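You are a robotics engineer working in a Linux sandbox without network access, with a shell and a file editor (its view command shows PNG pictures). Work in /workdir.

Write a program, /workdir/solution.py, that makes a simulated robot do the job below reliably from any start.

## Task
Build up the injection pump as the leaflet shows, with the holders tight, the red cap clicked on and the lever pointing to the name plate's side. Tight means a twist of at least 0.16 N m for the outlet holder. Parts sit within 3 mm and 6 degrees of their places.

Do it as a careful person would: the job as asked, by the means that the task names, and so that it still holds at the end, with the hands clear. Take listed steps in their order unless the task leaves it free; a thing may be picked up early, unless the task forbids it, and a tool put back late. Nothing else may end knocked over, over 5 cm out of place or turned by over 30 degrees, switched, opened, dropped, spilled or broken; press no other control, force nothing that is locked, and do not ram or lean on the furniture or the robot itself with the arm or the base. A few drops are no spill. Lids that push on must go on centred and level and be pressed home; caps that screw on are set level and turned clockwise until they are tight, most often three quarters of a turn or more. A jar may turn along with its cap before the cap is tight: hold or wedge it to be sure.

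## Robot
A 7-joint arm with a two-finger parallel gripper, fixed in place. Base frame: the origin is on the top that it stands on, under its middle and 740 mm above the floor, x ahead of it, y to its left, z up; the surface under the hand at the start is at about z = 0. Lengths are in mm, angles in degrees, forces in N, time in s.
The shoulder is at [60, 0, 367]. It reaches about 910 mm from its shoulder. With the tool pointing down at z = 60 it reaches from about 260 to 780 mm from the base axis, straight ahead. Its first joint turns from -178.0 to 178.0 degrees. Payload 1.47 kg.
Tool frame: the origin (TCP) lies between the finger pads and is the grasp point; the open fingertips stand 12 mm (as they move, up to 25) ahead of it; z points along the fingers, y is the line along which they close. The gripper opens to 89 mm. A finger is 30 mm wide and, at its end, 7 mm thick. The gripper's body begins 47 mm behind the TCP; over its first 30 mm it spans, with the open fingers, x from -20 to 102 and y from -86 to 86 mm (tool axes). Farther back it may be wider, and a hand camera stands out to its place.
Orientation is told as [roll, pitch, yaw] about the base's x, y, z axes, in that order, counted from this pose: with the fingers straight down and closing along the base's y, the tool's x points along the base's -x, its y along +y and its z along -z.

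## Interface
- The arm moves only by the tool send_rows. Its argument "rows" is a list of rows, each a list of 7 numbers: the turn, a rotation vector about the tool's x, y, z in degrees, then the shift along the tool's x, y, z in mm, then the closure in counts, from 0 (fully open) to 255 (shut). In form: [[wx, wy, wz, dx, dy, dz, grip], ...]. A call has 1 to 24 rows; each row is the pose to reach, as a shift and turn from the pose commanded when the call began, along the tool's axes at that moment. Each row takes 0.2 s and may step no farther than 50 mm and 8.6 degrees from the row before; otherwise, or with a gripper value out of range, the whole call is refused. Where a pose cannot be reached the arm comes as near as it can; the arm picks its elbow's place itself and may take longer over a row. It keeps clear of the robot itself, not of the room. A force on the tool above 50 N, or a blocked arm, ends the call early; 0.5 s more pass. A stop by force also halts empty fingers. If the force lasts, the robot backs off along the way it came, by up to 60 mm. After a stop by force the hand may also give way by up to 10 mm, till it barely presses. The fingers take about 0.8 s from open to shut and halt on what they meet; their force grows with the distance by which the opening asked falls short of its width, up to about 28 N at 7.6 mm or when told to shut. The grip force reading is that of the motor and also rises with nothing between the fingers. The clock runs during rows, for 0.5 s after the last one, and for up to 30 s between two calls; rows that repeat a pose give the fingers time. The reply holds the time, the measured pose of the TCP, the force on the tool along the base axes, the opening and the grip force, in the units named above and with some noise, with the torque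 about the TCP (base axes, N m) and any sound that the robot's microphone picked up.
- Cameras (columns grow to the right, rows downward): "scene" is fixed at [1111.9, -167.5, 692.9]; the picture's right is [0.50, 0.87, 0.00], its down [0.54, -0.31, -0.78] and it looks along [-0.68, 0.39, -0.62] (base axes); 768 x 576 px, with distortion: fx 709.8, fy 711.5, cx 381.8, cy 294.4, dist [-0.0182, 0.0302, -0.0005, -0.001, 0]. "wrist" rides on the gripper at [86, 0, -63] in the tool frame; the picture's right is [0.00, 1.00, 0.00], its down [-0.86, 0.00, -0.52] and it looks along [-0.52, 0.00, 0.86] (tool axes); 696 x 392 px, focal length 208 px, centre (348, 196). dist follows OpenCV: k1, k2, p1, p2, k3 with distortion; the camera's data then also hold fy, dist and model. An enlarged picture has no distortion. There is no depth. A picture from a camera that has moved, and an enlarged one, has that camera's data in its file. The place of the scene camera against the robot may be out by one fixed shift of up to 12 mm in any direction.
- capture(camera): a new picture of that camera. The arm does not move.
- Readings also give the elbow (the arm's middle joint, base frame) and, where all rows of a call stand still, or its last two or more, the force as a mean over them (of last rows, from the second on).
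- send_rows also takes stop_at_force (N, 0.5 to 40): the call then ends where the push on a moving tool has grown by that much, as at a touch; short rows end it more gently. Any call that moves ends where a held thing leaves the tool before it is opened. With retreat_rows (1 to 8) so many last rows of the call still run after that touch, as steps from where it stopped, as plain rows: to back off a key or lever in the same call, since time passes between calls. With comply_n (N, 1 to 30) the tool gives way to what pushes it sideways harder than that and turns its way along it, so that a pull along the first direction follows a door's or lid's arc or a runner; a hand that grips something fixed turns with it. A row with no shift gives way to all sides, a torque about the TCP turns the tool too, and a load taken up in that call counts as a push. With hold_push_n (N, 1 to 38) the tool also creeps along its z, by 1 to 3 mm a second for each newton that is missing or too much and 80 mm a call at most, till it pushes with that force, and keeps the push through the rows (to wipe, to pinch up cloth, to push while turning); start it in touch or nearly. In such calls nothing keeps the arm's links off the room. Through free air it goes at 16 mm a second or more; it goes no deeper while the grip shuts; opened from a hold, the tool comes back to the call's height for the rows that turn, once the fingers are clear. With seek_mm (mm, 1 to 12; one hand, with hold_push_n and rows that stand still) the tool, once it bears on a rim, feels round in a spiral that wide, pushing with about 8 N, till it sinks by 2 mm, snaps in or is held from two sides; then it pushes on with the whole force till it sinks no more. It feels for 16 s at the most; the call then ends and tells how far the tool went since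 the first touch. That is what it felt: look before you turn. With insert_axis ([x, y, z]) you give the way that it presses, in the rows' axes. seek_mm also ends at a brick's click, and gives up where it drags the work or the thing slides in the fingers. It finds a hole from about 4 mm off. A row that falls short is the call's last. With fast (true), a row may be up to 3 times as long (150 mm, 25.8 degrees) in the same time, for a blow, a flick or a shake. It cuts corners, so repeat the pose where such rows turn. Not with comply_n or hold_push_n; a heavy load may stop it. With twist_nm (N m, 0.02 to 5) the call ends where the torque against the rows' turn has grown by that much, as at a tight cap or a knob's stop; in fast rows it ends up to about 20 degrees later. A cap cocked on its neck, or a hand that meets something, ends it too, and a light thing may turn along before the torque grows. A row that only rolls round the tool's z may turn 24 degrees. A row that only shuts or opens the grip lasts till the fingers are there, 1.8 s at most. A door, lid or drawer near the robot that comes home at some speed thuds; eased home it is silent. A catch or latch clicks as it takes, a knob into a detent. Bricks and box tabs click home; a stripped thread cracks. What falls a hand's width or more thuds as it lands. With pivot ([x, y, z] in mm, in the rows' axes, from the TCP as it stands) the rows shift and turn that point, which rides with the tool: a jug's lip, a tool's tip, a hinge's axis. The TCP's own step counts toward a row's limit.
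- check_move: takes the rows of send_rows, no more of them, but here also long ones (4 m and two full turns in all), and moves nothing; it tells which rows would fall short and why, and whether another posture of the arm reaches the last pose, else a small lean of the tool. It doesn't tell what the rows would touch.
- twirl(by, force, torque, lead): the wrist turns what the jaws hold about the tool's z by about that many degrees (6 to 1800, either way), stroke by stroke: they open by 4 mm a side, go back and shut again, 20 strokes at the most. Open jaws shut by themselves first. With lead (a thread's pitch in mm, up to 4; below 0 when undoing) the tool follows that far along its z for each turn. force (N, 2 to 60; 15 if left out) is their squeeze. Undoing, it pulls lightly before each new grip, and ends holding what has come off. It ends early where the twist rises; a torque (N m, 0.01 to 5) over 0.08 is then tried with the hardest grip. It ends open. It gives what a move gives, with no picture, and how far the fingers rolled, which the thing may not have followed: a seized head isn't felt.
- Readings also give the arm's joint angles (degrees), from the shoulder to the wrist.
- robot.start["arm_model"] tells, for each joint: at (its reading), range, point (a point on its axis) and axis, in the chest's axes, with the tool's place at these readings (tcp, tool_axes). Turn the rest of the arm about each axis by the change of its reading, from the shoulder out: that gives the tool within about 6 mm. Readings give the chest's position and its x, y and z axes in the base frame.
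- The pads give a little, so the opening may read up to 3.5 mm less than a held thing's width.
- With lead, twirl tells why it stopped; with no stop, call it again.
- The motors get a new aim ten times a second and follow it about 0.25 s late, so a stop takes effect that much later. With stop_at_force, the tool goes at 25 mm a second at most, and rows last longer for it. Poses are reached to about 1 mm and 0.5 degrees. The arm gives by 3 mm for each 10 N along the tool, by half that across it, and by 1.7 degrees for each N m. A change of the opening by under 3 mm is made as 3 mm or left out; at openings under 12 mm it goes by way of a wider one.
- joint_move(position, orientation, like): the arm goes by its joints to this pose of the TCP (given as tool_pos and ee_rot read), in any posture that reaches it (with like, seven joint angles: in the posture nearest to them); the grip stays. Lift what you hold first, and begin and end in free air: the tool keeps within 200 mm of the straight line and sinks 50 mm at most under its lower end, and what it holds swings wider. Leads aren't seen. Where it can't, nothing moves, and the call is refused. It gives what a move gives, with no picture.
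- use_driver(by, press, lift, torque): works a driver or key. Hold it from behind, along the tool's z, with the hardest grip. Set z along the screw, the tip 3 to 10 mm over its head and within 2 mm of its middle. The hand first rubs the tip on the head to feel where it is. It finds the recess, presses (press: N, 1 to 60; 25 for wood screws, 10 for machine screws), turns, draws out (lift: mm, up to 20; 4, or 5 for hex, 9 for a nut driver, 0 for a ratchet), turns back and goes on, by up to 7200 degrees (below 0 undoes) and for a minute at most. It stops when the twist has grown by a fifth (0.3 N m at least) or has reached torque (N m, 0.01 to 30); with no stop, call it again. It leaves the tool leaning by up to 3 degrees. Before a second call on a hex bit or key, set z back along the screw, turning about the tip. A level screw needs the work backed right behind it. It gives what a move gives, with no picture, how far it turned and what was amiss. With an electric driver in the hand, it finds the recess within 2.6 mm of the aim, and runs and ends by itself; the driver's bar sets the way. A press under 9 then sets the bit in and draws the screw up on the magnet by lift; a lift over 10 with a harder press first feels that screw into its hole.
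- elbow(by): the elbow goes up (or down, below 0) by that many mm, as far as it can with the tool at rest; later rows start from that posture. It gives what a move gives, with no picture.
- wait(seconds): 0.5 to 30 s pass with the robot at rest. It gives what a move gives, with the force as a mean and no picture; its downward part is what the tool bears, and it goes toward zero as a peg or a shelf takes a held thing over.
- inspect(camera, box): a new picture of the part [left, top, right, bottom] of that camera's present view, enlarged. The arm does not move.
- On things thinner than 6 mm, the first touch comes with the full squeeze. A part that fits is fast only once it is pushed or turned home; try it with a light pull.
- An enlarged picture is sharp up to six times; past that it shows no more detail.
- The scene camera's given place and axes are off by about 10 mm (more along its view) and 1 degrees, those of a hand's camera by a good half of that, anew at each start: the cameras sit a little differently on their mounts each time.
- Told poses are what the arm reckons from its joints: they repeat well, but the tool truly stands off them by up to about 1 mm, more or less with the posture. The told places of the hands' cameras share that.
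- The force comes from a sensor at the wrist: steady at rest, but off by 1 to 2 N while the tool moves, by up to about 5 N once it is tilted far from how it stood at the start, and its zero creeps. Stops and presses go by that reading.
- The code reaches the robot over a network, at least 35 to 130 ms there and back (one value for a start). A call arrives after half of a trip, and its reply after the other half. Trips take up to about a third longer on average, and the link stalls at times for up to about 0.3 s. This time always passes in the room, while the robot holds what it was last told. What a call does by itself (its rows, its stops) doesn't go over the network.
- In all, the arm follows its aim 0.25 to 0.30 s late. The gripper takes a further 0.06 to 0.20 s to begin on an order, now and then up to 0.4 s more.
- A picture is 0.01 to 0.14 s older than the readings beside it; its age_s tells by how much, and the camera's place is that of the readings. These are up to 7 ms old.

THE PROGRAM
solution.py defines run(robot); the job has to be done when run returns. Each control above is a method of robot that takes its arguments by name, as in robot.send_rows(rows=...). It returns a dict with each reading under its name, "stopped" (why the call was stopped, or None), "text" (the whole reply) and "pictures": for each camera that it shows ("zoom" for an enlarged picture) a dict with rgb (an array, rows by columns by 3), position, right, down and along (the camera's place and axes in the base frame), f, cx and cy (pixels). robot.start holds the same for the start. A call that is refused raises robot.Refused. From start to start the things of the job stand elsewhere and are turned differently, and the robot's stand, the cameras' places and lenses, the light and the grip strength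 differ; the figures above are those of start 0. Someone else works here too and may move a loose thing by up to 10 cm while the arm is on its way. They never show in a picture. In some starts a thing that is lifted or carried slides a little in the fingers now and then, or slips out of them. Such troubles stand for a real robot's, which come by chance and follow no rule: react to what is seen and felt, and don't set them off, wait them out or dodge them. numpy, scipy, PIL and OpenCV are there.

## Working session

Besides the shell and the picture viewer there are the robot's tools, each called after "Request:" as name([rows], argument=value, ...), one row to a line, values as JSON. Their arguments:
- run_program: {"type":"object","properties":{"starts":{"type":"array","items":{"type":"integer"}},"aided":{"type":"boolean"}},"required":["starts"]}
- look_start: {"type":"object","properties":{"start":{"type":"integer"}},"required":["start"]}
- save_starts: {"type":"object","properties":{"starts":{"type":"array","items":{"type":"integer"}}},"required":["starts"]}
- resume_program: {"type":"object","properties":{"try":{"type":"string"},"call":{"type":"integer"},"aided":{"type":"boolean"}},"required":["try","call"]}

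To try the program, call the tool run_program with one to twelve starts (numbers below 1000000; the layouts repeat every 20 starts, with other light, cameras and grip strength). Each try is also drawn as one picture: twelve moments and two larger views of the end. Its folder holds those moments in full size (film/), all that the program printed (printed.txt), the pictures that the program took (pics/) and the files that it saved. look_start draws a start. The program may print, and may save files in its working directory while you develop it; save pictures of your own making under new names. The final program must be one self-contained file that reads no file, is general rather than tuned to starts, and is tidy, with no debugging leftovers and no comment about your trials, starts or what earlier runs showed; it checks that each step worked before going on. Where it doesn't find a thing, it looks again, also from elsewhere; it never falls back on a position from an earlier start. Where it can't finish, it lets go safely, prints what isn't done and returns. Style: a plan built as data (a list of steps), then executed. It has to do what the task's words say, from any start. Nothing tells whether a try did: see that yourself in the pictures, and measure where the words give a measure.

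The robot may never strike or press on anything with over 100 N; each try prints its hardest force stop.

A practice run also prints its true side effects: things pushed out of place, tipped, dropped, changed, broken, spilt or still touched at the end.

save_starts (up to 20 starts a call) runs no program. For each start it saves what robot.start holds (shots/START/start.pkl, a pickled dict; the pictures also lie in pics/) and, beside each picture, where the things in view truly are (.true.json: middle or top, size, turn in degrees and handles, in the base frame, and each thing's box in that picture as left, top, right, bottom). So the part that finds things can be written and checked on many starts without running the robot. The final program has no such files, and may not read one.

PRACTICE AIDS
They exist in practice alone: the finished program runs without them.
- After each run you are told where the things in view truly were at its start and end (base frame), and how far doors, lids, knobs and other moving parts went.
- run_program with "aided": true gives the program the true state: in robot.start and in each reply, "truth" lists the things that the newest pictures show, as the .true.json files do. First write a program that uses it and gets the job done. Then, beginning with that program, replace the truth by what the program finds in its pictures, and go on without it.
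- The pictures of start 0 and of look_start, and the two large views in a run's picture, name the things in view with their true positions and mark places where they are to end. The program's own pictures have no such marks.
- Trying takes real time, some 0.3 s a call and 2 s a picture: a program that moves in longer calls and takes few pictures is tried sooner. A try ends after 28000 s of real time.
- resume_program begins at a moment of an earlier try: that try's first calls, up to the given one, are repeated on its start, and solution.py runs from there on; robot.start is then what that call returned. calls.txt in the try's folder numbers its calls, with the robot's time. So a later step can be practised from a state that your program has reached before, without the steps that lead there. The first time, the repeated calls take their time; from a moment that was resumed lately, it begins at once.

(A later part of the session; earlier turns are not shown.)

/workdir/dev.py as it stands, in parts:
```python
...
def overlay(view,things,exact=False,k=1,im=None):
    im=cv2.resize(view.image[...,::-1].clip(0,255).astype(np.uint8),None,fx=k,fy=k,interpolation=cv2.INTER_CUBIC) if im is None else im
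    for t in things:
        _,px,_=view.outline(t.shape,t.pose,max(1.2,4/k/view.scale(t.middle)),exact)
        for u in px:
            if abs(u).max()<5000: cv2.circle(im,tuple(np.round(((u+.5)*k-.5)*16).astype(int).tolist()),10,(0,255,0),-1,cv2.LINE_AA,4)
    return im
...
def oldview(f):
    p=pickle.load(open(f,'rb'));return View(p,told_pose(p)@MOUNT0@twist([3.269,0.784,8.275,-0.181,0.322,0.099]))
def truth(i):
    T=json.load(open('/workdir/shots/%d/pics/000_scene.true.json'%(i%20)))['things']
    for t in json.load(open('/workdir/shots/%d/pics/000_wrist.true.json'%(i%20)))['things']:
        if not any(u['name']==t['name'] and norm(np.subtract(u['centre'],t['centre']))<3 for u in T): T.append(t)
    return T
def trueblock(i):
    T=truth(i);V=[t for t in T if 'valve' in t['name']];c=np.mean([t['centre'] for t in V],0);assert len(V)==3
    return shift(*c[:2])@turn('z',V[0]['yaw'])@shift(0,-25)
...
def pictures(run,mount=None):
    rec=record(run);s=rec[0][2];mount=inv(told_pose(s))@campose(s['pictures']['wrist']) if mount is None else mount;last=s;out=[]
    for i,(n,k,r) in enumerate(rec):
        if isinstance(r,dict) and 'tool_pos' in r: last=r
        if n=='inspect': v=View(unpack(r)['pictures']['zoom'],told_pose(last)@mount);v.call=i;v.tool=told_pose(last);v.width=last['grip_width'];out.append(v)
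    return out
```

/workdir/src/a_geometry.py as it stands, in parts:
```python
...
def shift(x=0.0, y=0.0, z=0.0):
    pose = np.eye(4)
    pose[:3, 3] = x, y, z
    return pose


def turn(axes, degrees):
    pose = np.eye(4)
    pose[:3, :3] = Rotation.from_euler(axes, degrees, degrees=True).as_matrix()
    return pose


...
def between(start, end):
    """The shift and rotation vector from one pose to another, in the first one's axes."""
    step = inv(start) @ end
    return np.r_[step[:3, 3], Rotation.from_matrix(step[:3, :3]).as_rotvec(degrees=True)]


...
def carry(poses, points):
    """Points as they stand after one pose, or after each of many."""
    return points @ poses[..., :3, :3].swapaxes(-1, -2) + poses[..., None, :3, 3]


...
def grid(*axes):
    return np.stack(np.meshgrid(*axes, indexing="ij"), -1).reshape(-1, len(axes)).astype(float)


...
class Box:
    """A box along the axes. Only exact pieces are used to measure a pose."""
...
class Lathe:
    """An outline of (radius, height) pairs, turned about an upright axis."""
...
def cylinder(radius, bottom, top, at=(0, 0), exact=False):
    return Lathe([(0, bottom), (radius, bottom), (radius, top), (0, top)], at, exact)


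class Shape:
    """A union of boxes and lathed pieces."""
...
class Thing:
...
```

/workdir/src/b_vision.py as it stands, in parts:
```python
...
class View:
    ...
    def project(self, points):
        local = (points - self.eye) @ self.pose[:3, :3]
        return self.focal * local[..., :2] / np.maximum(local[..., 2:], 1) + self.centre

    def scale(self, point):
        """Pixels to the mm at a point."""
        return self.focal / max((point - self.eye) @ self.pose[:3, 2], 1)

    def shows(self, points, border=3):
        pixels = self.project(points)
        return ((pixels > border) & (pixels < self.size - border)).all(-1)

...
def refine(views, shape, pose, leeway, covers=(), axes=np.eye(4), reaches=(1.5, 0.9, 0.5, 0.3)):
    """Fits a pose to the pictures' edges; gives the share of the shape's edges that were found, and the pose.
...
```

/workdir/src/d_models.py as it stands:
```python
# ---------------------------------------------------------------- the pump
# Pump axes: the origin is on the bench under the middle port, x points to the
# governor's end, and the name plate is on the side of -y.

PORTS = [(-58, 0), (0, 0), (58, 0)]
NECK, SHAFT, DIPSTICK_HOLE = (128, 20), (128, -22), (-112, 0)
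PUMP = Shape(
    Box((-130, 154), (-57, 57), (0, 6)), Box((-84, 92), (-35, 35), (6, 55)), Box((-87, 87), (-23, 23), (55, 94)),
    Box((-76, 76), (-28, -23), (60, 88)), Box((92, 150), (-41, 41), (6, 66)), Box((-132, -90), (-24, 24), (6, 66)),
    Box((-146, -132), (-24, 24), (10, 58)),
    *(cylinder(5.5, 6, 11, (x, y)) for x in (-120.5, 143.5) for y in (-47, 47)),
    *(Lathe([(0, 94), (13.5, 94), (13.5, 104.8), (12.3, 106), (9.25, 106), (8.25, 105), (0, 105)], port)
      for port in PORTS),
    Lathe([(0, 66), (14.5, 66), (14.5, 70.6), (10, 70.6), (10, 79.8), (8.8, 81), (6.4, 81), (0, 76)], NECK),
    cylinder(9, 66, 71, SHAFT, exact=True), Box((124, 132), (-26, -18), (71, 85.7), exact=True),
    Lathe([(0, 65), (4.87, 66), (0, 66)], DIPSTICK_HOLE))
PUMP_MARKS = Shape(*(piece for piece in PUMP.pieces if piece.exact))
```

View /workdir/my/a.png

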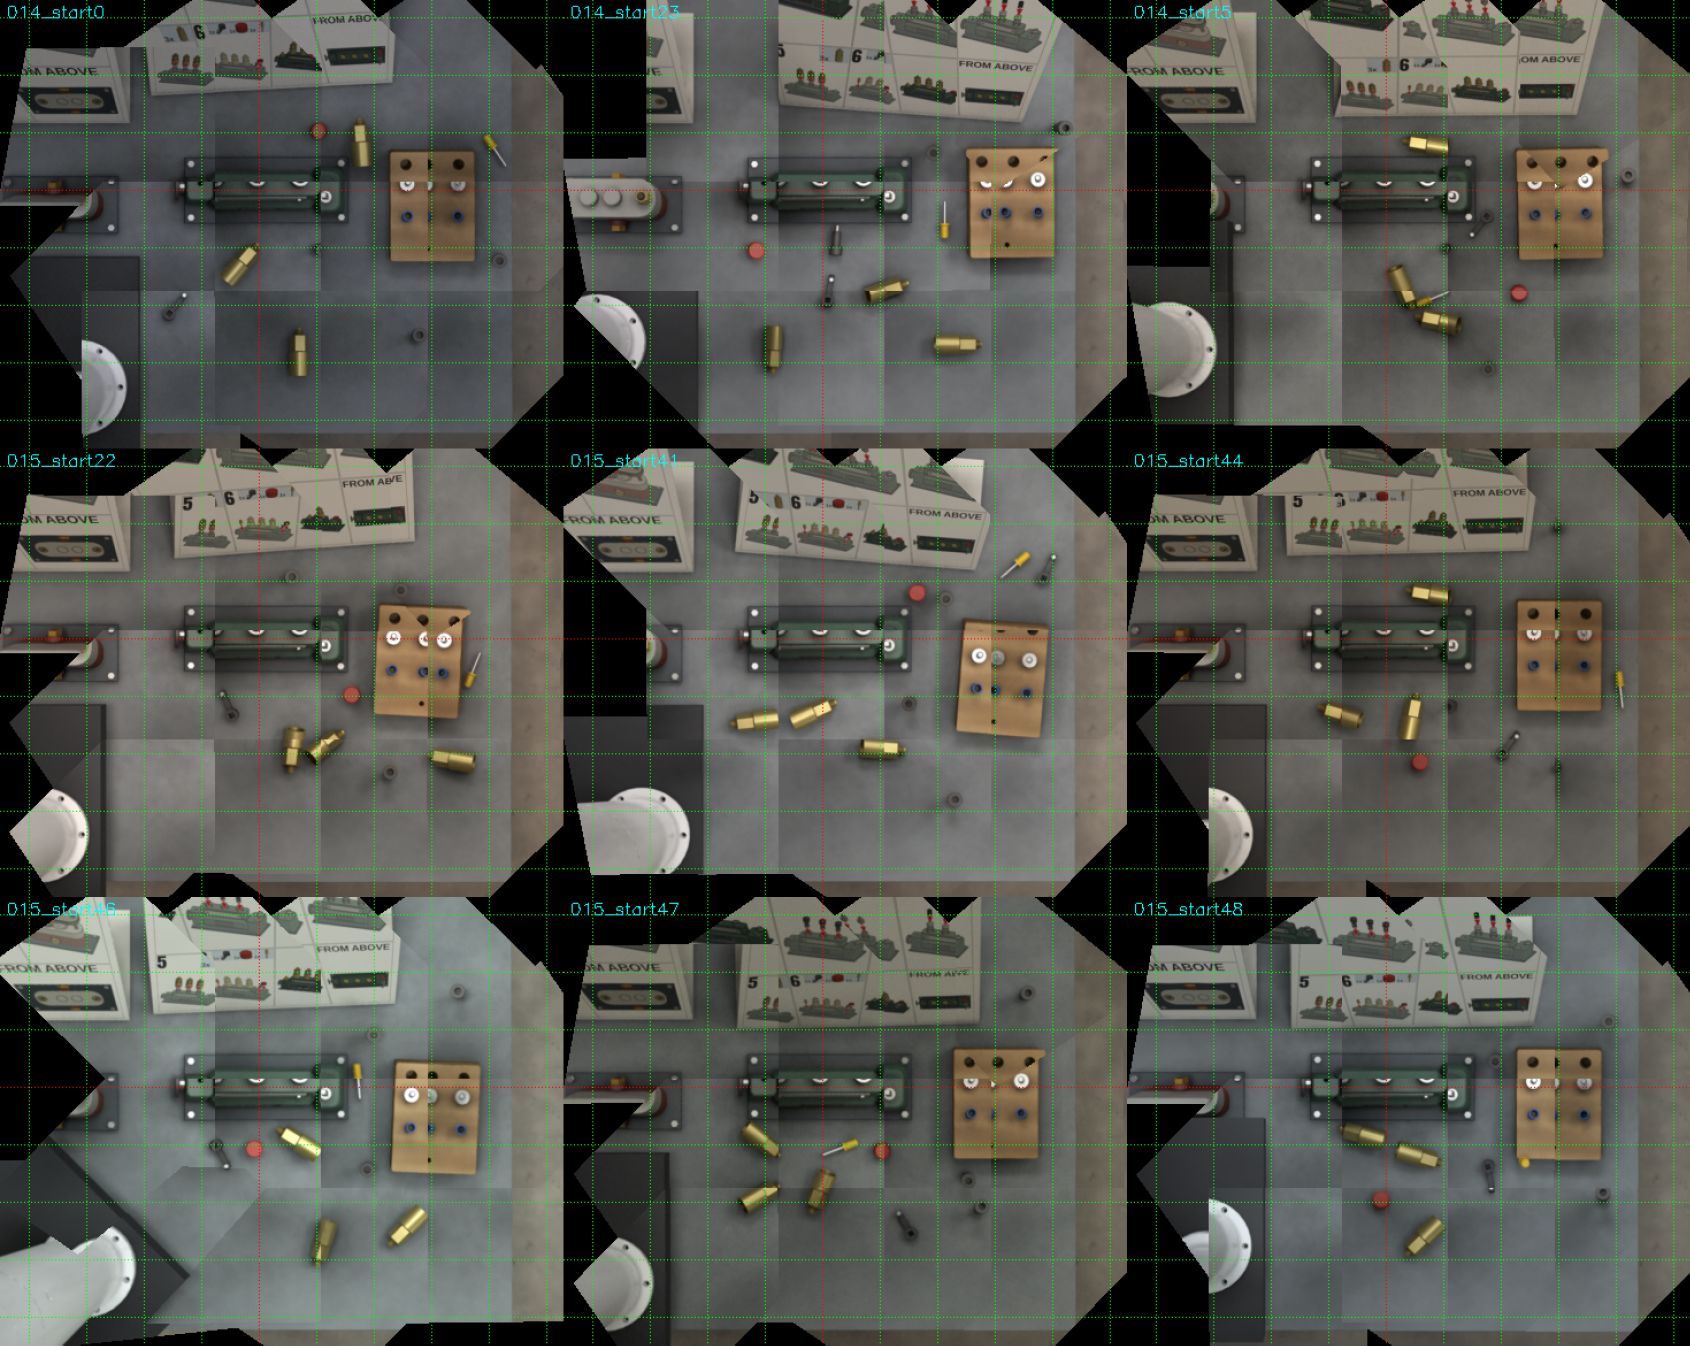

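```bash
cd /workdir
python - <<'E'
s=open('src/d_models.py').read()
s=s.replace('''# ---------------------------------------------------------------- the pump
# Pump axes''','''# ------------------------------------------------- the pump and its bench
# Pump axes''')
s+='''BENCH_TOP = Box((-240, 440), (-425, 330), (-30, 0))
NEIGHBOUR = Shape(Box((-460, -243), (-80, 30), (0, 8)), Box((-440, -262), (-65, 15), (0, 105)),
                  *(Box((-660, -220), (108 + 0.6 * z, 420), (z, z + 30)) for z in range(0, 270, 30)),
                  Box((-900, 900), (420, 900), (0, 900)))
SHEET = Shape(Box((-210, 210), (0, 297), (-1, 0), exact=True))
SHEET_AND_PROP = Shape(Box((-213, 213), (-14, 300), (-60, 3)), Box((-213, 213), (60, 200), (-170, -60)))
SHEET_LEAN = shift(z=11) @ turn("x", 59)


def ring_mark(radius, height, at):
    return Lathe([(0, height - 0.5), (radius, height), (0, height)], at)


BLOCK = Shape(Box((-75, 75), (-95, 95), (0, 46), exact=True), ring_mark(4.5, 46, (0, -70)),
              *(ring_mark(9.5, 46, (x, 72)) for x in (-50, 0, 50)))


# --------------------------------------------------------------- the parts
# Every part has its origin at its lower end and z upward, as it sits in the pump.

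@dataclass(eq=False)
class Band:
    """A place to grip: the pads close along the frame's y and touch along its z, over the span."""
    width: float
    span: tuple
    frame: np.ndarray = field(default_factory=shift)
    spins: tuple = tuple(range(0, 360, 15))


@dataclass(eq=False)
class Kind:
    name: str
    shape: Shape
    tint: tuple          # log(red / green) and log(blue / green), less those of the bench
    rests: list          # tilt and origin's height of each way in which it lies or stands
    bands: list
    drop: float          # from this high above its seat it is guided home
    entry: float         # this high above its seat it first meets the pump
    round: bool = True


def end_to_end(bottom, top):
    return Band(top - bottom, (-2, 2), shift(z=(bottom + top) / 2) @ turn("x", 90), (0, 180))


ELEMENT = Kind(
    "pumping element",
    Shape(Lathe([(0, 0), (4, 0), (4, 11), (8, 11), (8, 37.5), (11.5, 37.5), (11.5, 51.4), (10.9, 52), (5.75, 52),
                 (4.75, 51), (4.75, 41), (0, 41)])),
    (0, 0), [(0, 0), (180, 52), (82, 5.8)], [Band(23, (37.5, 51.4)), end_to_end(0, 52)], drop=15, entry=38)
VALVE = Kind(
    "delivery valve",
    Shape(Lathe([(0, 0), (4.4, 0), (4.4, 9), (11.5, 9), (11.5, 21), (4.7, 21), (4.7, 30.5), (3.2, 32), (0, 32)])),
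    (0, 0), [(90, 11.5), (50, 3.4), (131, 23.5)], [Band(23, (9, 21))], drop=4, entry=9)
SPRING = Kind(
    "delivery spring", Shape(Lathe([(5.2, 0), (7.9, 0), (7.9, 22), (5.2, 22), (5.2, 0)])),
    (-0.6, 0.6), [(0, 0), (90, 7.9)], [Band(15.8, (0, 22))], drop=4, entry=11)
HOLDER = Kind(
    "outlet holder",
    Shape(Lathe([(0, 30), (13.85, 30), (13.85, 1), (14.85, 0), (16.8, 0), (16.8, 39), (14.8, 41), (0, 41)]),
          cylinder(15.3, 41, 68), Lathe([(0, 68), (6.9, 68), (6.9, 77), (5.5, 80), (0, 80)])),
    (0.15, -0.7), [(96.6, 21), (90, 16.8), (0, 0)], [Band(33.6, (0, 39))], drop=0, entry=6)
CAP = Kind(
    "red cap", Shape(Lathe([(0, 15), (10, 15), (10, 0), (14.5, 0), (14.5, 17), (12.5, 19), (0, 19)])),
    (1.0, 0), [(0, 0), (180, 19), (90, 14.5)], [Band(29, (0, 17))], drop=2, entry=11)
LEVER = Kind(
    "lever",
    Shape(cylinder(11, 0, 14, exact=True), Box((-4.3, 4.3), (-4.3, 4.3), (13.9, 14), exact=True),
          Box((9, 46), (-6, 6), (4, 10), exact=True),
          Lathe([(0, 10), (5, 10), (5, 12.3), (3, 12.3), (3, 16), (0, 16)], (40, 0))),
    (0, 0), [(0, 0), (180, 15)],
    [Band(22, (0, 14)), Band(12, (-14, 14), shift(28, 0, 7) @ turn("y", 90), (0, 180))], drop=6, entry=16, round=False)
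DIPSTICK = Kind(
    "dipstick",
    Shape(Lathe([(0, 0), (1.8, 0), (3, 1.2), (3, 38), (8, 38), (8, 41), (6.5, 41), (6.5, 62), (4.5, 64), (0, 64)])),
    (0.2, -1.0), [(93.7, 10.2), (0, 8), (180, 64)], [Band(13, (43, 62)), end_to_end(0, 64)], drop=18, entry=38)
KINDS = [ELEMENT, VALVE, SPRING, HOLDER, CAP, LEVER, DIPSTICK]
STATIONS = [(kind, shift(x, y, z)) for kind, y, z in ((VALVE, 25, 37), (SPRING, -25, 46)) for x in (-50, 0, 50)]
'''
open('src/d_models.py','w').write(s)
E
ls runs/006_start0/*.pkl | xargs -n1 basename | tr '\n' ' '; ls runs/009_start0/*.pkl | xargs -n1 basename | tr '\n' ' '; ls runs/012_start0/*.pkl | xargs -n1 basename | tr '\n' ' '
```

```text
cap0.pkl cap1.pkl cap2.pkl dip1.pkl dip2.pkl ele0.pkl ele1.pkl ele2.pkl ele3.pkl ele4.pkl gov0.pkl gov1.pkl gov2.pkl gov3.pkl gov4.pkl hol0.pkl hol1.pkl hol2.pkl hol3.pkl hol4.pkl hole0.pkl hole1.pkl hole2.pkl hole3.pkl lev0.pkl lev1.pkl lev2.pkl lev3.pkl port0.pkl port1.pkl port2.pkl port3.pkl port4.pkl spr0.pkl spr1.pkl spr2.pkl spr3.pkl val0.pkl val1.pkl val2.pkl val3.pkl ele_done.pkl ele_hover.pkl spr_done.pkl spr_hover.pkl val_done.pkl val_hover.pkl hol_done.pkl hol_hover.pkl hol_in.pkl hol_lift.pkl hol_rel.pkl hol_scene.pkl hol_top.pkl tw0.pkl tw1.pkl tw2.pkl tw3.pkl tw4.pkl 
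```

```bash
cd /workdir; cat > t18.py <<'E'
from dev import *
def rest(k,i,x,y,yaw): t,z=k.rests[i];return shift(x,y,z)@turn('ZY',(yaw,t))
items=[('ele',ELEMENT,rest(ELEMENT,0,610.1,71.1,0),[1,3]),('val',VALVE,shift(640,325,37),[1,3]),('spr',SPRING,shift(640,275,46),[1,3]),('hol',HOLDER,rest(HOLDER,0,407.07,4.04,89.4),[1,3]),('cap',CAP,shift(443.5,427.2),[1,2]),('lev',LEVER,shift(183.5,110.2)@turn('z',50.3),[0,1,2,3]),('dip',DIPSTICK,rest(DIPSTICK,0,769.3,365.7,123.6),[1,2])]
ims=[]
for n,k,p,I in items:
    V=[oldview(f) for f in sorted(glob.glob('runs/006_start0/%s[0-9].pkl'%n))]
    cov=[Thing(BLOCK,shift(640,300))] if n=='val' else []
    s,q=refine(V,k.shape,p,(2,2,2,1,1,2),cov);print(n,'%.2f'%s,between(p,q),[round(refine([v],k.shape,q,(1,1,1,1,1,1),cov)[0],2) for v in V])
    for i in I:
        v=oldview('runs/006_start0/%s%d.pkl'%(n,i));im=overlay(v,[Thing(k.shape,q)]);c=v.project(Thing(k.shape,q).middle);h=k.shape.radius*v.scale(q[:3,3])*1.0
        ims.append(cv2.warpAffine(im,np.c_[np.eye(2)*200/h,200-c*200/h],(400,400)))
sheet(ims,4)
E
python t18.py
```

```text
ele 0.70 [-0.07 -0.11 -0.21  0.16 -0.08  0.  ] [0.94, 0.9, 0.88, 0.88, 0.89]
val 0.85 [ 1.17 -0.17 -0.58 -0.73  1.44  0.  ] [0.0, 0.0, 0.0, 0.86]
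spr 0.68 [ 2.01  0.1  -1.01  0.54 -0.32 -0.  ] [0.0, 0.0, 0.0, 0.85]
hol 0.53 [ 0.3   0.03 -0.34 -0.   -0.22 -0.  ] [0.78, 0.83, 0.72, 0.9, 0.84]
cap 0.94 [ 0.53  0.23  0.14  0.08 -0.24  0.  ] [0.95, 0.97, 0.95]
lev 0.61 [-0.5   0.26 -0.71  0.5   0.12  0.41] [0.7, 0.6, 0.66, 0.74]
dip 0.77 [ 0.08 -0.15  0.05 -0.12 -0.02 -0.01] [0.8, 0.89]
```

View /workdir/my/a.png

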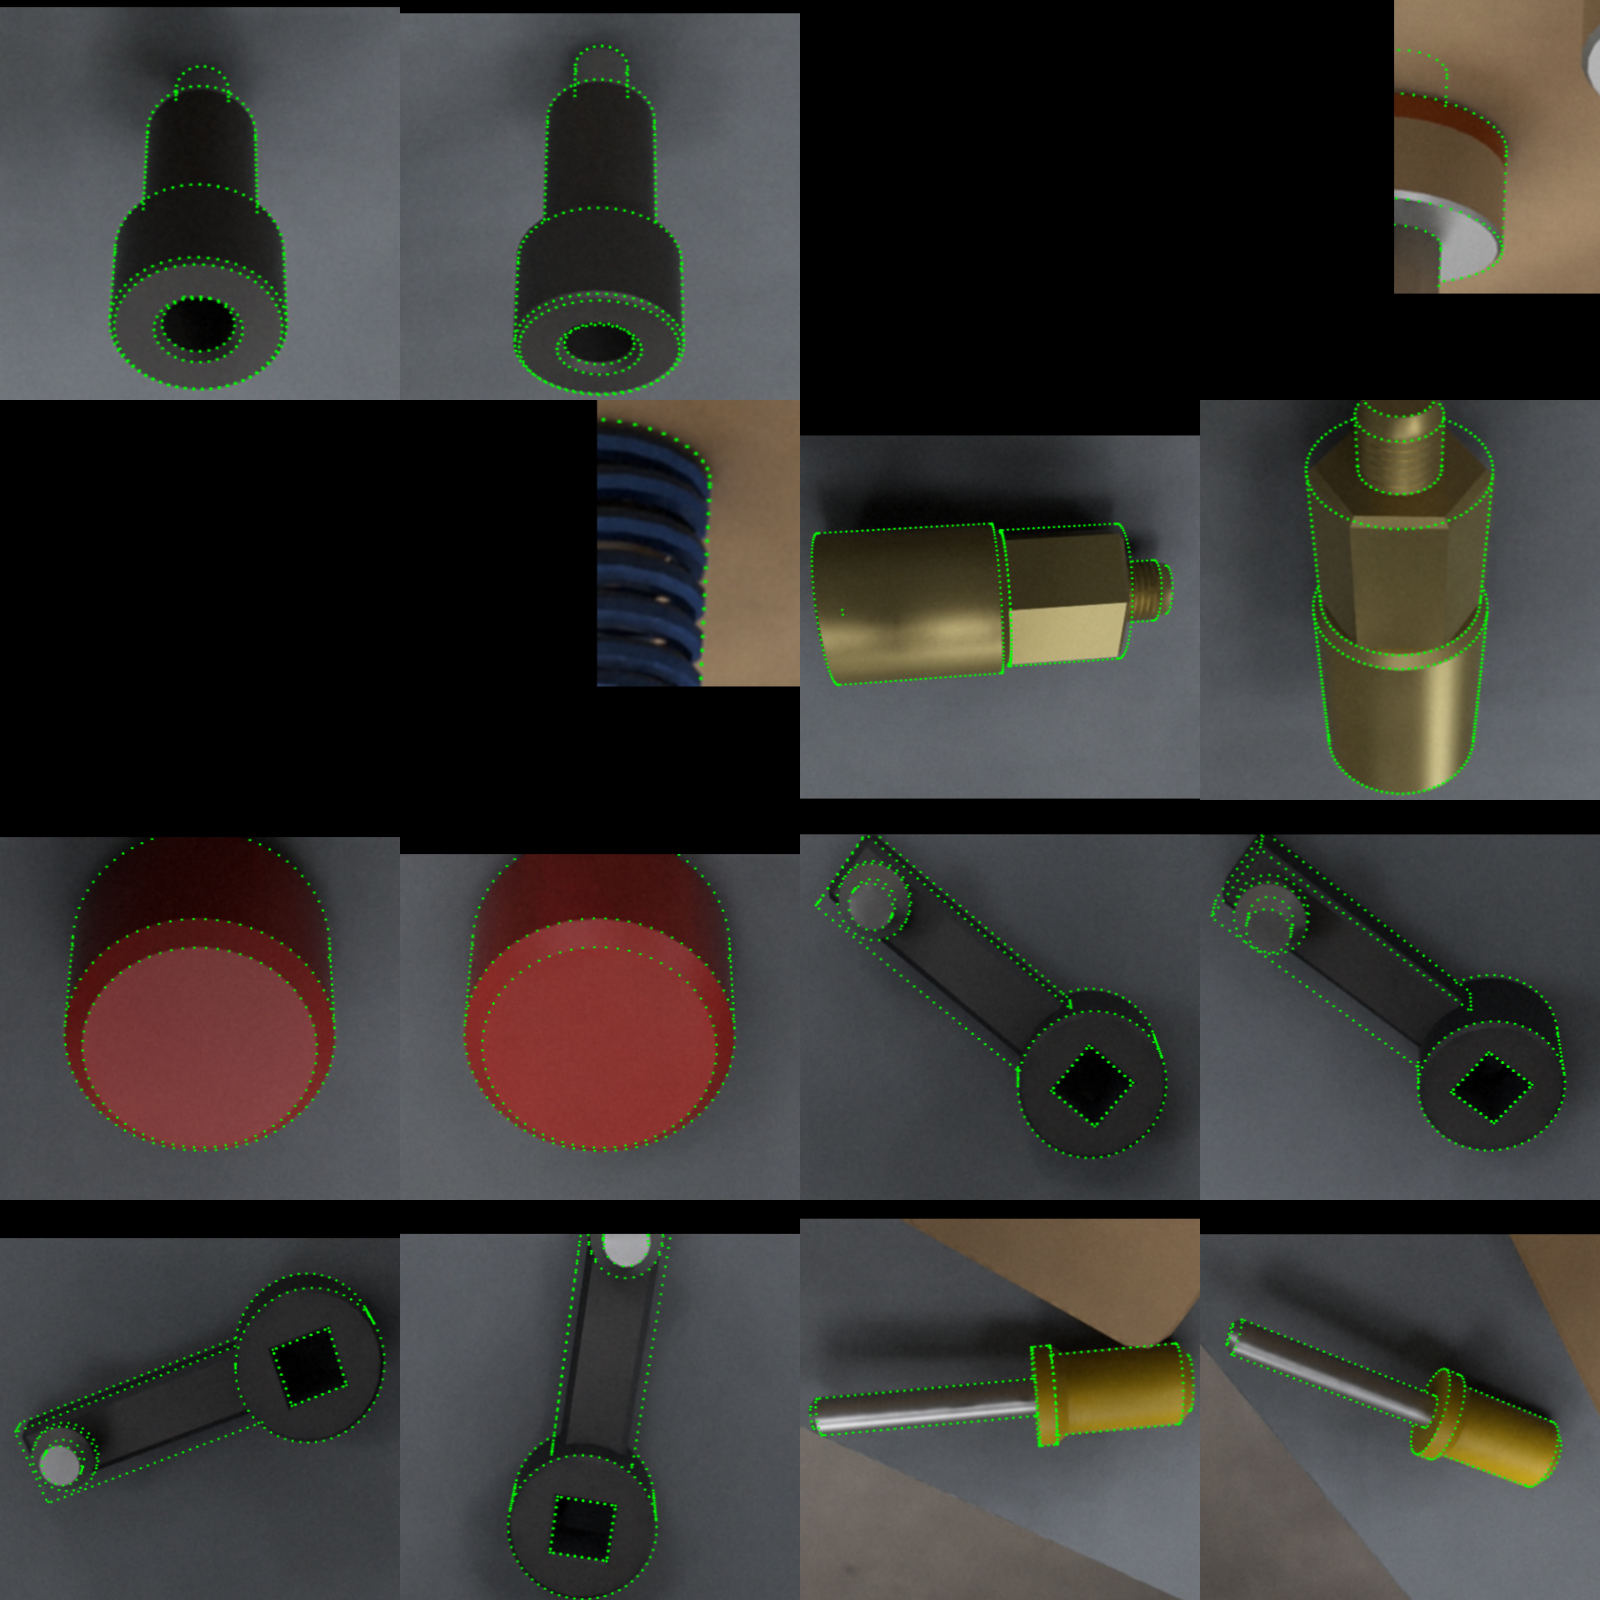

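```bash
cd /workdir; cat > t18.py <<'E'
from dev import *
LEV=Shape(cylinder(11, 0, 14, exact=True), Box((-4.3, 4.3), (-4.3, 4.3), (13.9, 14), exact=True),Box((9, 46), (-6, 6), (0, 6), exact=True),Lathe([(0, 6), (3, 6), (3, 16), (0, 16)], (40, 0)))
items=[('val',VALVE.shape,shift(590,325,37),[1,2]),('spr',SPRING.shape,shift(590,275,46),[1,2]),('lev',LEV,shift(183.5,110.2)@turn('z',50.3),[0,1,2,3])]
ims=[]
for n,k,p,I in items:
    for i in I:
        v=oldview('runs/006_start0/%s%d.pkl'%(n,i));cov=[Thing(BLOCK,shift(640,300))] if n=='val' else []
        s,q=refine([v],k,p,(2,2,1,.3,.3,2),cov);print(n,'%.2f'%s,between(p,q))
        v.image=255*(v.image/255)**.6
        im=overlay(v,[Thing(k,q)]);c=v.project(Thing(k,q).middle);h=k.radius*v.scale(q[:3,3])*1.1
        ims.append(cv2.warpAffine(im,np.c_[np.eye(2)*230/h,230-c*230/h],(460,460)))
sheet(ims,4)
E
python t18.py
```

```text
val 0.76 [ 0.46 -0.18 -0.18  0.08  0.13 -0.01]
val 0.76 [ 0.48 -0.2   0.15  0.13  0.02 -0.01]
spr 0.71 [ 0.52  1.9  -2.7   0.29 -0.02 -0.  ]
spr 0.76 [ 2.16 -0.45 -2.14  0.16 -0.28 -0.  ]
lev 0.67 [-0.49  0.05 -0.26  0.08 -0.05  0.32]
lev 0.63 [-0.45  0.08 -0.59  0.1   0.05  0.87]
lev 0.66 [-0.3   0.07 -0.33  0.21 -0.11  0.25]
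lev 0.70 [-0.42  0.27 -0.52 -0.14  0.09 -1.75]
```

View /workdir/my/a.png

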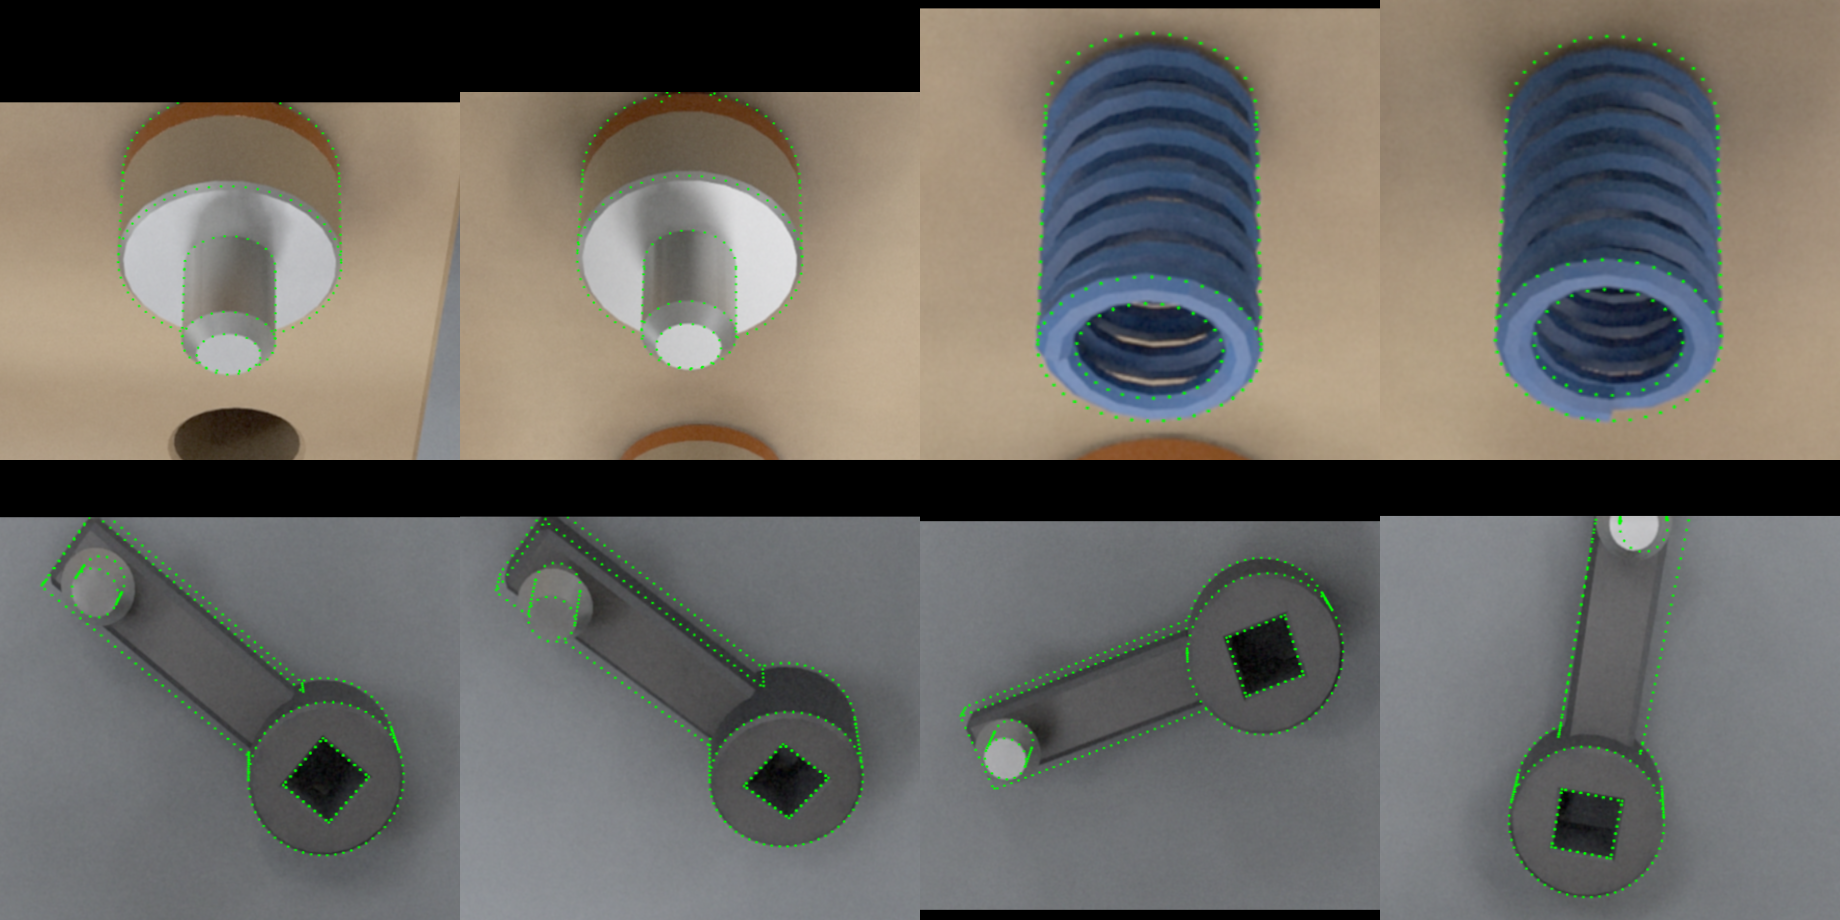

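```bash
cd /workdir; cat > t18.py <<'E'
from dev import *
import itertools
V=[oldview(f) for f in sorted(glob.glob('runs/006_start0/spr[0-2].pkl'))]
p=shift(590.4,274.8,46)
for ro,ri,h in itertools.product((7.6,7.7,7.8),(5.2,5.4),(21,21.5,22)):
    S=Shape(Lathe([(ri,0),(ro,0),(ro,h),(ri,h),(ri,0)]))
    R=[refine([v],S,p,(3,3,3,.2,.2,2)) for v in V];print(ro,ri,h,'%.2f'%np.mean([r[0] for r in R]),np.ravel([between(p,r[1])[:3] for r in R]))
V=[oldview(f) for f in sorted(glob.glob('runs/006_start0/lev[0-3].pkl'))]
p=shift(183.2,110,0)@turn('z',50.6);out=[]
for w,z0,z1,c,pz in itertools.product((5,5.5,6),(0,1.5),(5,6,7),(1.2,1.5),(14,)):
    S=Shape(cylinder(11,0,14,exact=True),Box((-4.3,4.3),(-4.3,4.3),(13.9,14),exact=True),Box((9,46),(-w,w),(z0,z1-c),exact=True),Box((9,46-c),(c-w,w-c),(z1-.1,z1),exact=True),Lathe([(0,z1),(4.5,z1),(4.5,pz+.5),(3,16),(0,16)],(40,0)))
    R=[refine([v],S,p,(2,2,1,.2,.2,2)) for v in V];out.append((round(np.mean([r[0] for r in R]),3),w,z0,z1,c,pz,str(np.array([between(p,r[1])[5] for r in R]))))
for o in sorted(out)[-5:]:print(o)
out=[]
for x,r,z0,z1,rt,zt in itertools.product((39.5,40,40.5),(4.5,5),(6,9),(13,14,14.5),(3,),(16,)):
    S=Shape(cylinder(11,0,14,exact=True),Box((-4.3,4.3),(-4.3,4.3),(13.9,14),exact=True),Lathe([(0,z0),(r,z0),(r,z1),(rt,zt),(0,zt)],(x,0)))
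    R=[refine([v],S,p,(2,2,1,.2,.2,2)) for v in V];out.append((round(np.mean([r[0] for r in R]),3),x,r,z0,z1,str(np.array([between(p,r[1])[5] for r in R]))))
for o in sorted(out)[-5:]:print(o)
E
python t18.py
```

```text
7.6 5.2 21 0.85 [-0.08 -0.94  3.17 -0.   -1.78  1.1  -2.13 -0.16  2.44]
7.6 5.2 21.5 0.80 [-0.09 -0.99  2.72 -0.   -1.8   0.64 -1.45 -0.21  1.35]
7.6 5.2 22 0.82 [-0.07 -1.1   2.33 -0.02 -1.6  -0.04 -1.76 -0.18  1.12]
7.6 5.4 21 0.78 [-0.08 -0.91  3.1   0.01 -1.56  0.86 -2.11 -0.14  2.43]
7.6 5.4 21.5 0.72 [-0.07 -0.95  2.98  0.05 -1.11  0.3  -1.15 -0.19  1.12]
7.6 5.4 22 0.66 [-0.08 -1.08  3.98  0.1  -0.85 -0.32 -1.25 -0.2   0.72]
7.7 5.2 21 0.86 [-0.03 -0.56  1.68  0.   -0.9   0.38 -1.13 -0.18  1.43]
7.7 5.2 21.5 0.83 [-0.03 -0.61  1.23  0.04 -0.24 -0.58 -0.37 -0.22  0.28]
7.7 5.2 22 0.81 [-0.03 -0.69  0.72  0.01 -0.64 -0.81 -0.42 -0.23 -0.19]
7.7 5.4 21 0.84 [-0.03 -0.47  1.31  0.03 -0.68  0.15 -1.19 -0.16  1.55]
7.7 5.4 21.5 0.80 [-0.03 -0.49  1.    0.07 -0.02 -0.66 -0.37 -0.21  0.35]
7.7 5.4 22 0.74 [-0.03 -0.54  0.91  0.06 -0.29 -0.94 -0.08 -0.22 -0.4 ]
7.8 5.2 21 0.84 [ 0.01 -0.15  0.11  0.01 -0.07 -0.3   0.04 -0.21  0.19]
7.8 5.2 21.5 0.83 [ 0.01 -0.2  -0.39  0.06  0.92 -1.52  0.73 -0.25 -0.82]
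7.8 5.2 22 0.78 [ 0.01 -0.27 -0.9   0.04  0.3  -1.58  0.98 -0.26 -1.51]
7.8 5.4 21 0.85 [ 0.01 -0.   -0.53  0.04  0.17 -0.51  0.1  -0.2   0.31]
7.8 5.4 21.5 0.84 [ 0.01 -0.02 -0.94  0.07  1.07 -1.63  0.54 -0.23 -0.54]
7.8 5.4 22 0.79 [ 0.01 -0.06 -1.33  0.1   1.05 -2.07  1.04 -0.25 -1.48]
(np.float64(0.637), 5.5, 1.5, 7, 1.5, 14, '[-0.13  0.42 -0.04 -0.23]')
(np.float64(0.639), 6, 0, 5, 1.2, 14, '[-0.22  0.27 -0.17 -0.71]')
(np.float64(0.643), 5, 0, 7, 1.2, 14, '[-0.06  0.48  0.06 -0.26]')
(np.float64(0.643), 6, 1.5, 5, 1.2, 14, '[-0.23  0.26 -0.18 -0.73]')
(np.float64(0.657), 5, 1.5, 7, 1.2, 14, '[-0.21  0.16 -0.12 -0.26]')
(np.float64(0.719), 40.5, 5, 6, 13, '[-0.22 -0.11 -0.11 -0.21]')
(np.float64(0.726), 40, 5, 6, 13, '[-0.08  0.06 -0.04 -0.27]')
(np.float64(0.732), 40, 5, 9, 14, '[-0.14  0.08 -0.1  -0.3 ]')
(np.float64(0.735), 40.5, 5, 9, 13, '[-0.13 -0.01 -0.08 -0.22]')
(np.float64(0.744), 40, 5, 9, 13, '[-0.04  0.13 -0.02 -0.31]')
```

```bash
cd /workdir; python - <<'E'
s=open('src/d_models.py').read()
s=s.replace('''Shape(Lathe([(0, 0), (4.4, 0), (4.4, 9), (11.5, 9), (11.5, 21), (4.7, 21), (4.7, 30.5), (3.2, 32), (0, 32)])),''','''Shape(Lathe([(0, 0), (4.4, 0), (4.4, 9), (11.5, 9), (11.5, 20.4), (10.9, 21), (4.7, 21), (4.7, 30.5), (3.2, 32),
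                 (0, 32)])),''')
s=s.replace("[Band(23, (9, 21))]","[Band(23, (9, 20.4))]")
s=s.replace("[(5.2, 0), (7.9, 0), (7.9, 22), (5.2, 22), (5.2, 0)]","[(5.3, 0), (7.8, 0), (7.8, 21), (5.3, 21), (5.3, 0)]").replace("(90, 7.9)], [Band(15.8, (0, 22))]","(90, 7.8)], [Band(15.6, (0, 21))]")
s=s.replace('''          Box((9, 46), (-6, 6), (4, 10), exact=True),
          Lathe([(0, 10), (5, 10), (5, 12.3), (3, 12.3), (3, 16), (0, 16)], (40, 0))),''','''          Box((9, 46), (-5.6, 5.6), (0, 6)), Lathe([(0, 9), (5, 9), (5, 13), (3, 16), (0, 16)], (40, 0))),''')
s=s.replace("Band(12, (-14, 14), shift(28, 0, 7)","Band(11.5, (-14, 14), shift(28, 0, 3)")
open('src/d_models.py','w').write(s)
E
cat > t19.py <<'E'
from dev import *
# plan pictures of the block, and tints of the parts
run='015_start44';m,P=pickle.load(open('runs/%s/calib.pkl'%run,'rb'));V=pictures(run,m)[-13:-1];B=trueblock(44)
ims=[]
for v in V:
    c=carry(B,np.array([[0,0,46.]]))[0]
    if v.shows(c):
        g=grid(np.arange(110,-110,-.4),np.arange(-90,90,.4),[46])[:,[1,0,2]];im=cv2.remap(v.image,v.project(carry(B,g)).reshape(550,450,2).astype(np.float32),None,cv2.INTER_CUBIC)[...,::-1].clip(0,255).astype(np.uint8).copy()
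        for x in range(-75,76,25): im[::4,int((x+90)/.4)]=(0,255,0)
        for y in (-95,-75,-50,-25,0,25,50,75,95): im[int((110-y)/.4),::4]=(0,255,0)
        ims.append(im)
sheet(ims,4)
for run in sorted(glob.glob('runs/01[45]_*/calib.pkl')):
    run=run.split('/')[1];m,P=pickle.load(open('runs/%s/calib.pkl'%run,'rb'));V=pictures(run,m)[-13:-1];out={}
    for t in truth(int(run.split('start')[1])):
        if t['name'].split()[-1] not in('holder','cap','spring','element','lever','block'): continue
        c=np.array(t['centre'],float)+[0,0,t['size'][2]*.3]*np.array(t['name'][-6:]!='holder');v=min(V,key=lambda v:norm((v.eye-c)[:2])+1e3*(not v.shows(c,20)))
        w=np.median(V[0].image.reshape(-1,3),0);u=v.project(c).astype(int);r=5;px=v.image[u[1]-r:u[1]+r,u[0]-r:u[0]+r].reshape(-1,3)/w*w.mean()+4
        out[t['name'].split()[-1]]=np.median(np.log(px[:,[0,2]]/px[:,1:2]),0)
    print(run,w.round(),' '.join('%s %s'%kv for kv in sorted(out.items())))
E
python t19.py
```

```text
014_start0 [75. 76. 76.] block [ 0.22 -0.28] cap [ 0.61 -0.  ] element [0.03 0.01] holder [ 0.1  -0.39] lever [0.01 0.03] spring [ 0.15 -0.1 ]
014_start23 [96. 95. 96.] cap [ 0.67 -0.05] element [ 0.04 -0.03] holder [ 0.11 -0.43] lever [ 0.03 -0.01] spring [ 0.17 -0.16]
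014_start5 [117. 115. 111.] cap [ 0.61 -0.03] element [ 0.05 -0.04] holder [ 0.07 -0.36] lever [ 0.04 -0.01] spring [ 0.17 -0.15]
015_start22 [126. 123. 119.] cap [ 0.72 -0.05] element [ 0.04 -0.04] holder [ 0.13 -0.46] lever [ 0.05 -0.02] spring [ 0.14 -0.09]
015_start41 [118. 119. 118.] block [ 0.25 -0.34] cap [ 0.71 -0.06] element [ 0.05 -0.04] holder [ 0.13 -0.46] lever [ 0.04 -0.02] spring [ 0.2  -0.22]
015_start44 [88. 82. 73.] cap [ 0.7 -0. ] element [ 0.03 -0.  ] holder [ 0.04 -0.33] lever [-0.    0.04] spring [ 0.15 -0.15]
015_start46 [123. 132. 132.] block [ 0.24 -0.33] cap [ 0.71 -0.05] element [ 0.04 -0.03] holder [ 0.08 -0.32] lever [ 0.04 -0.03] spring [ 0.18 -0.14]
015_start47 [88. 90. 86.] cap [ 0.76 -0.06] element [ 0.03 -0.05] holder [ 0.14 -0.46] lever [ 0.04 -0.03] spring [ 0.15 -0.12]
015_start48 [86. 87. 82.] cap [0.73 0.01] element [-0.    0.04] holder [ 0.08 -0.36] lever [-0.01  0.05] spring [0.07 0.07]
```

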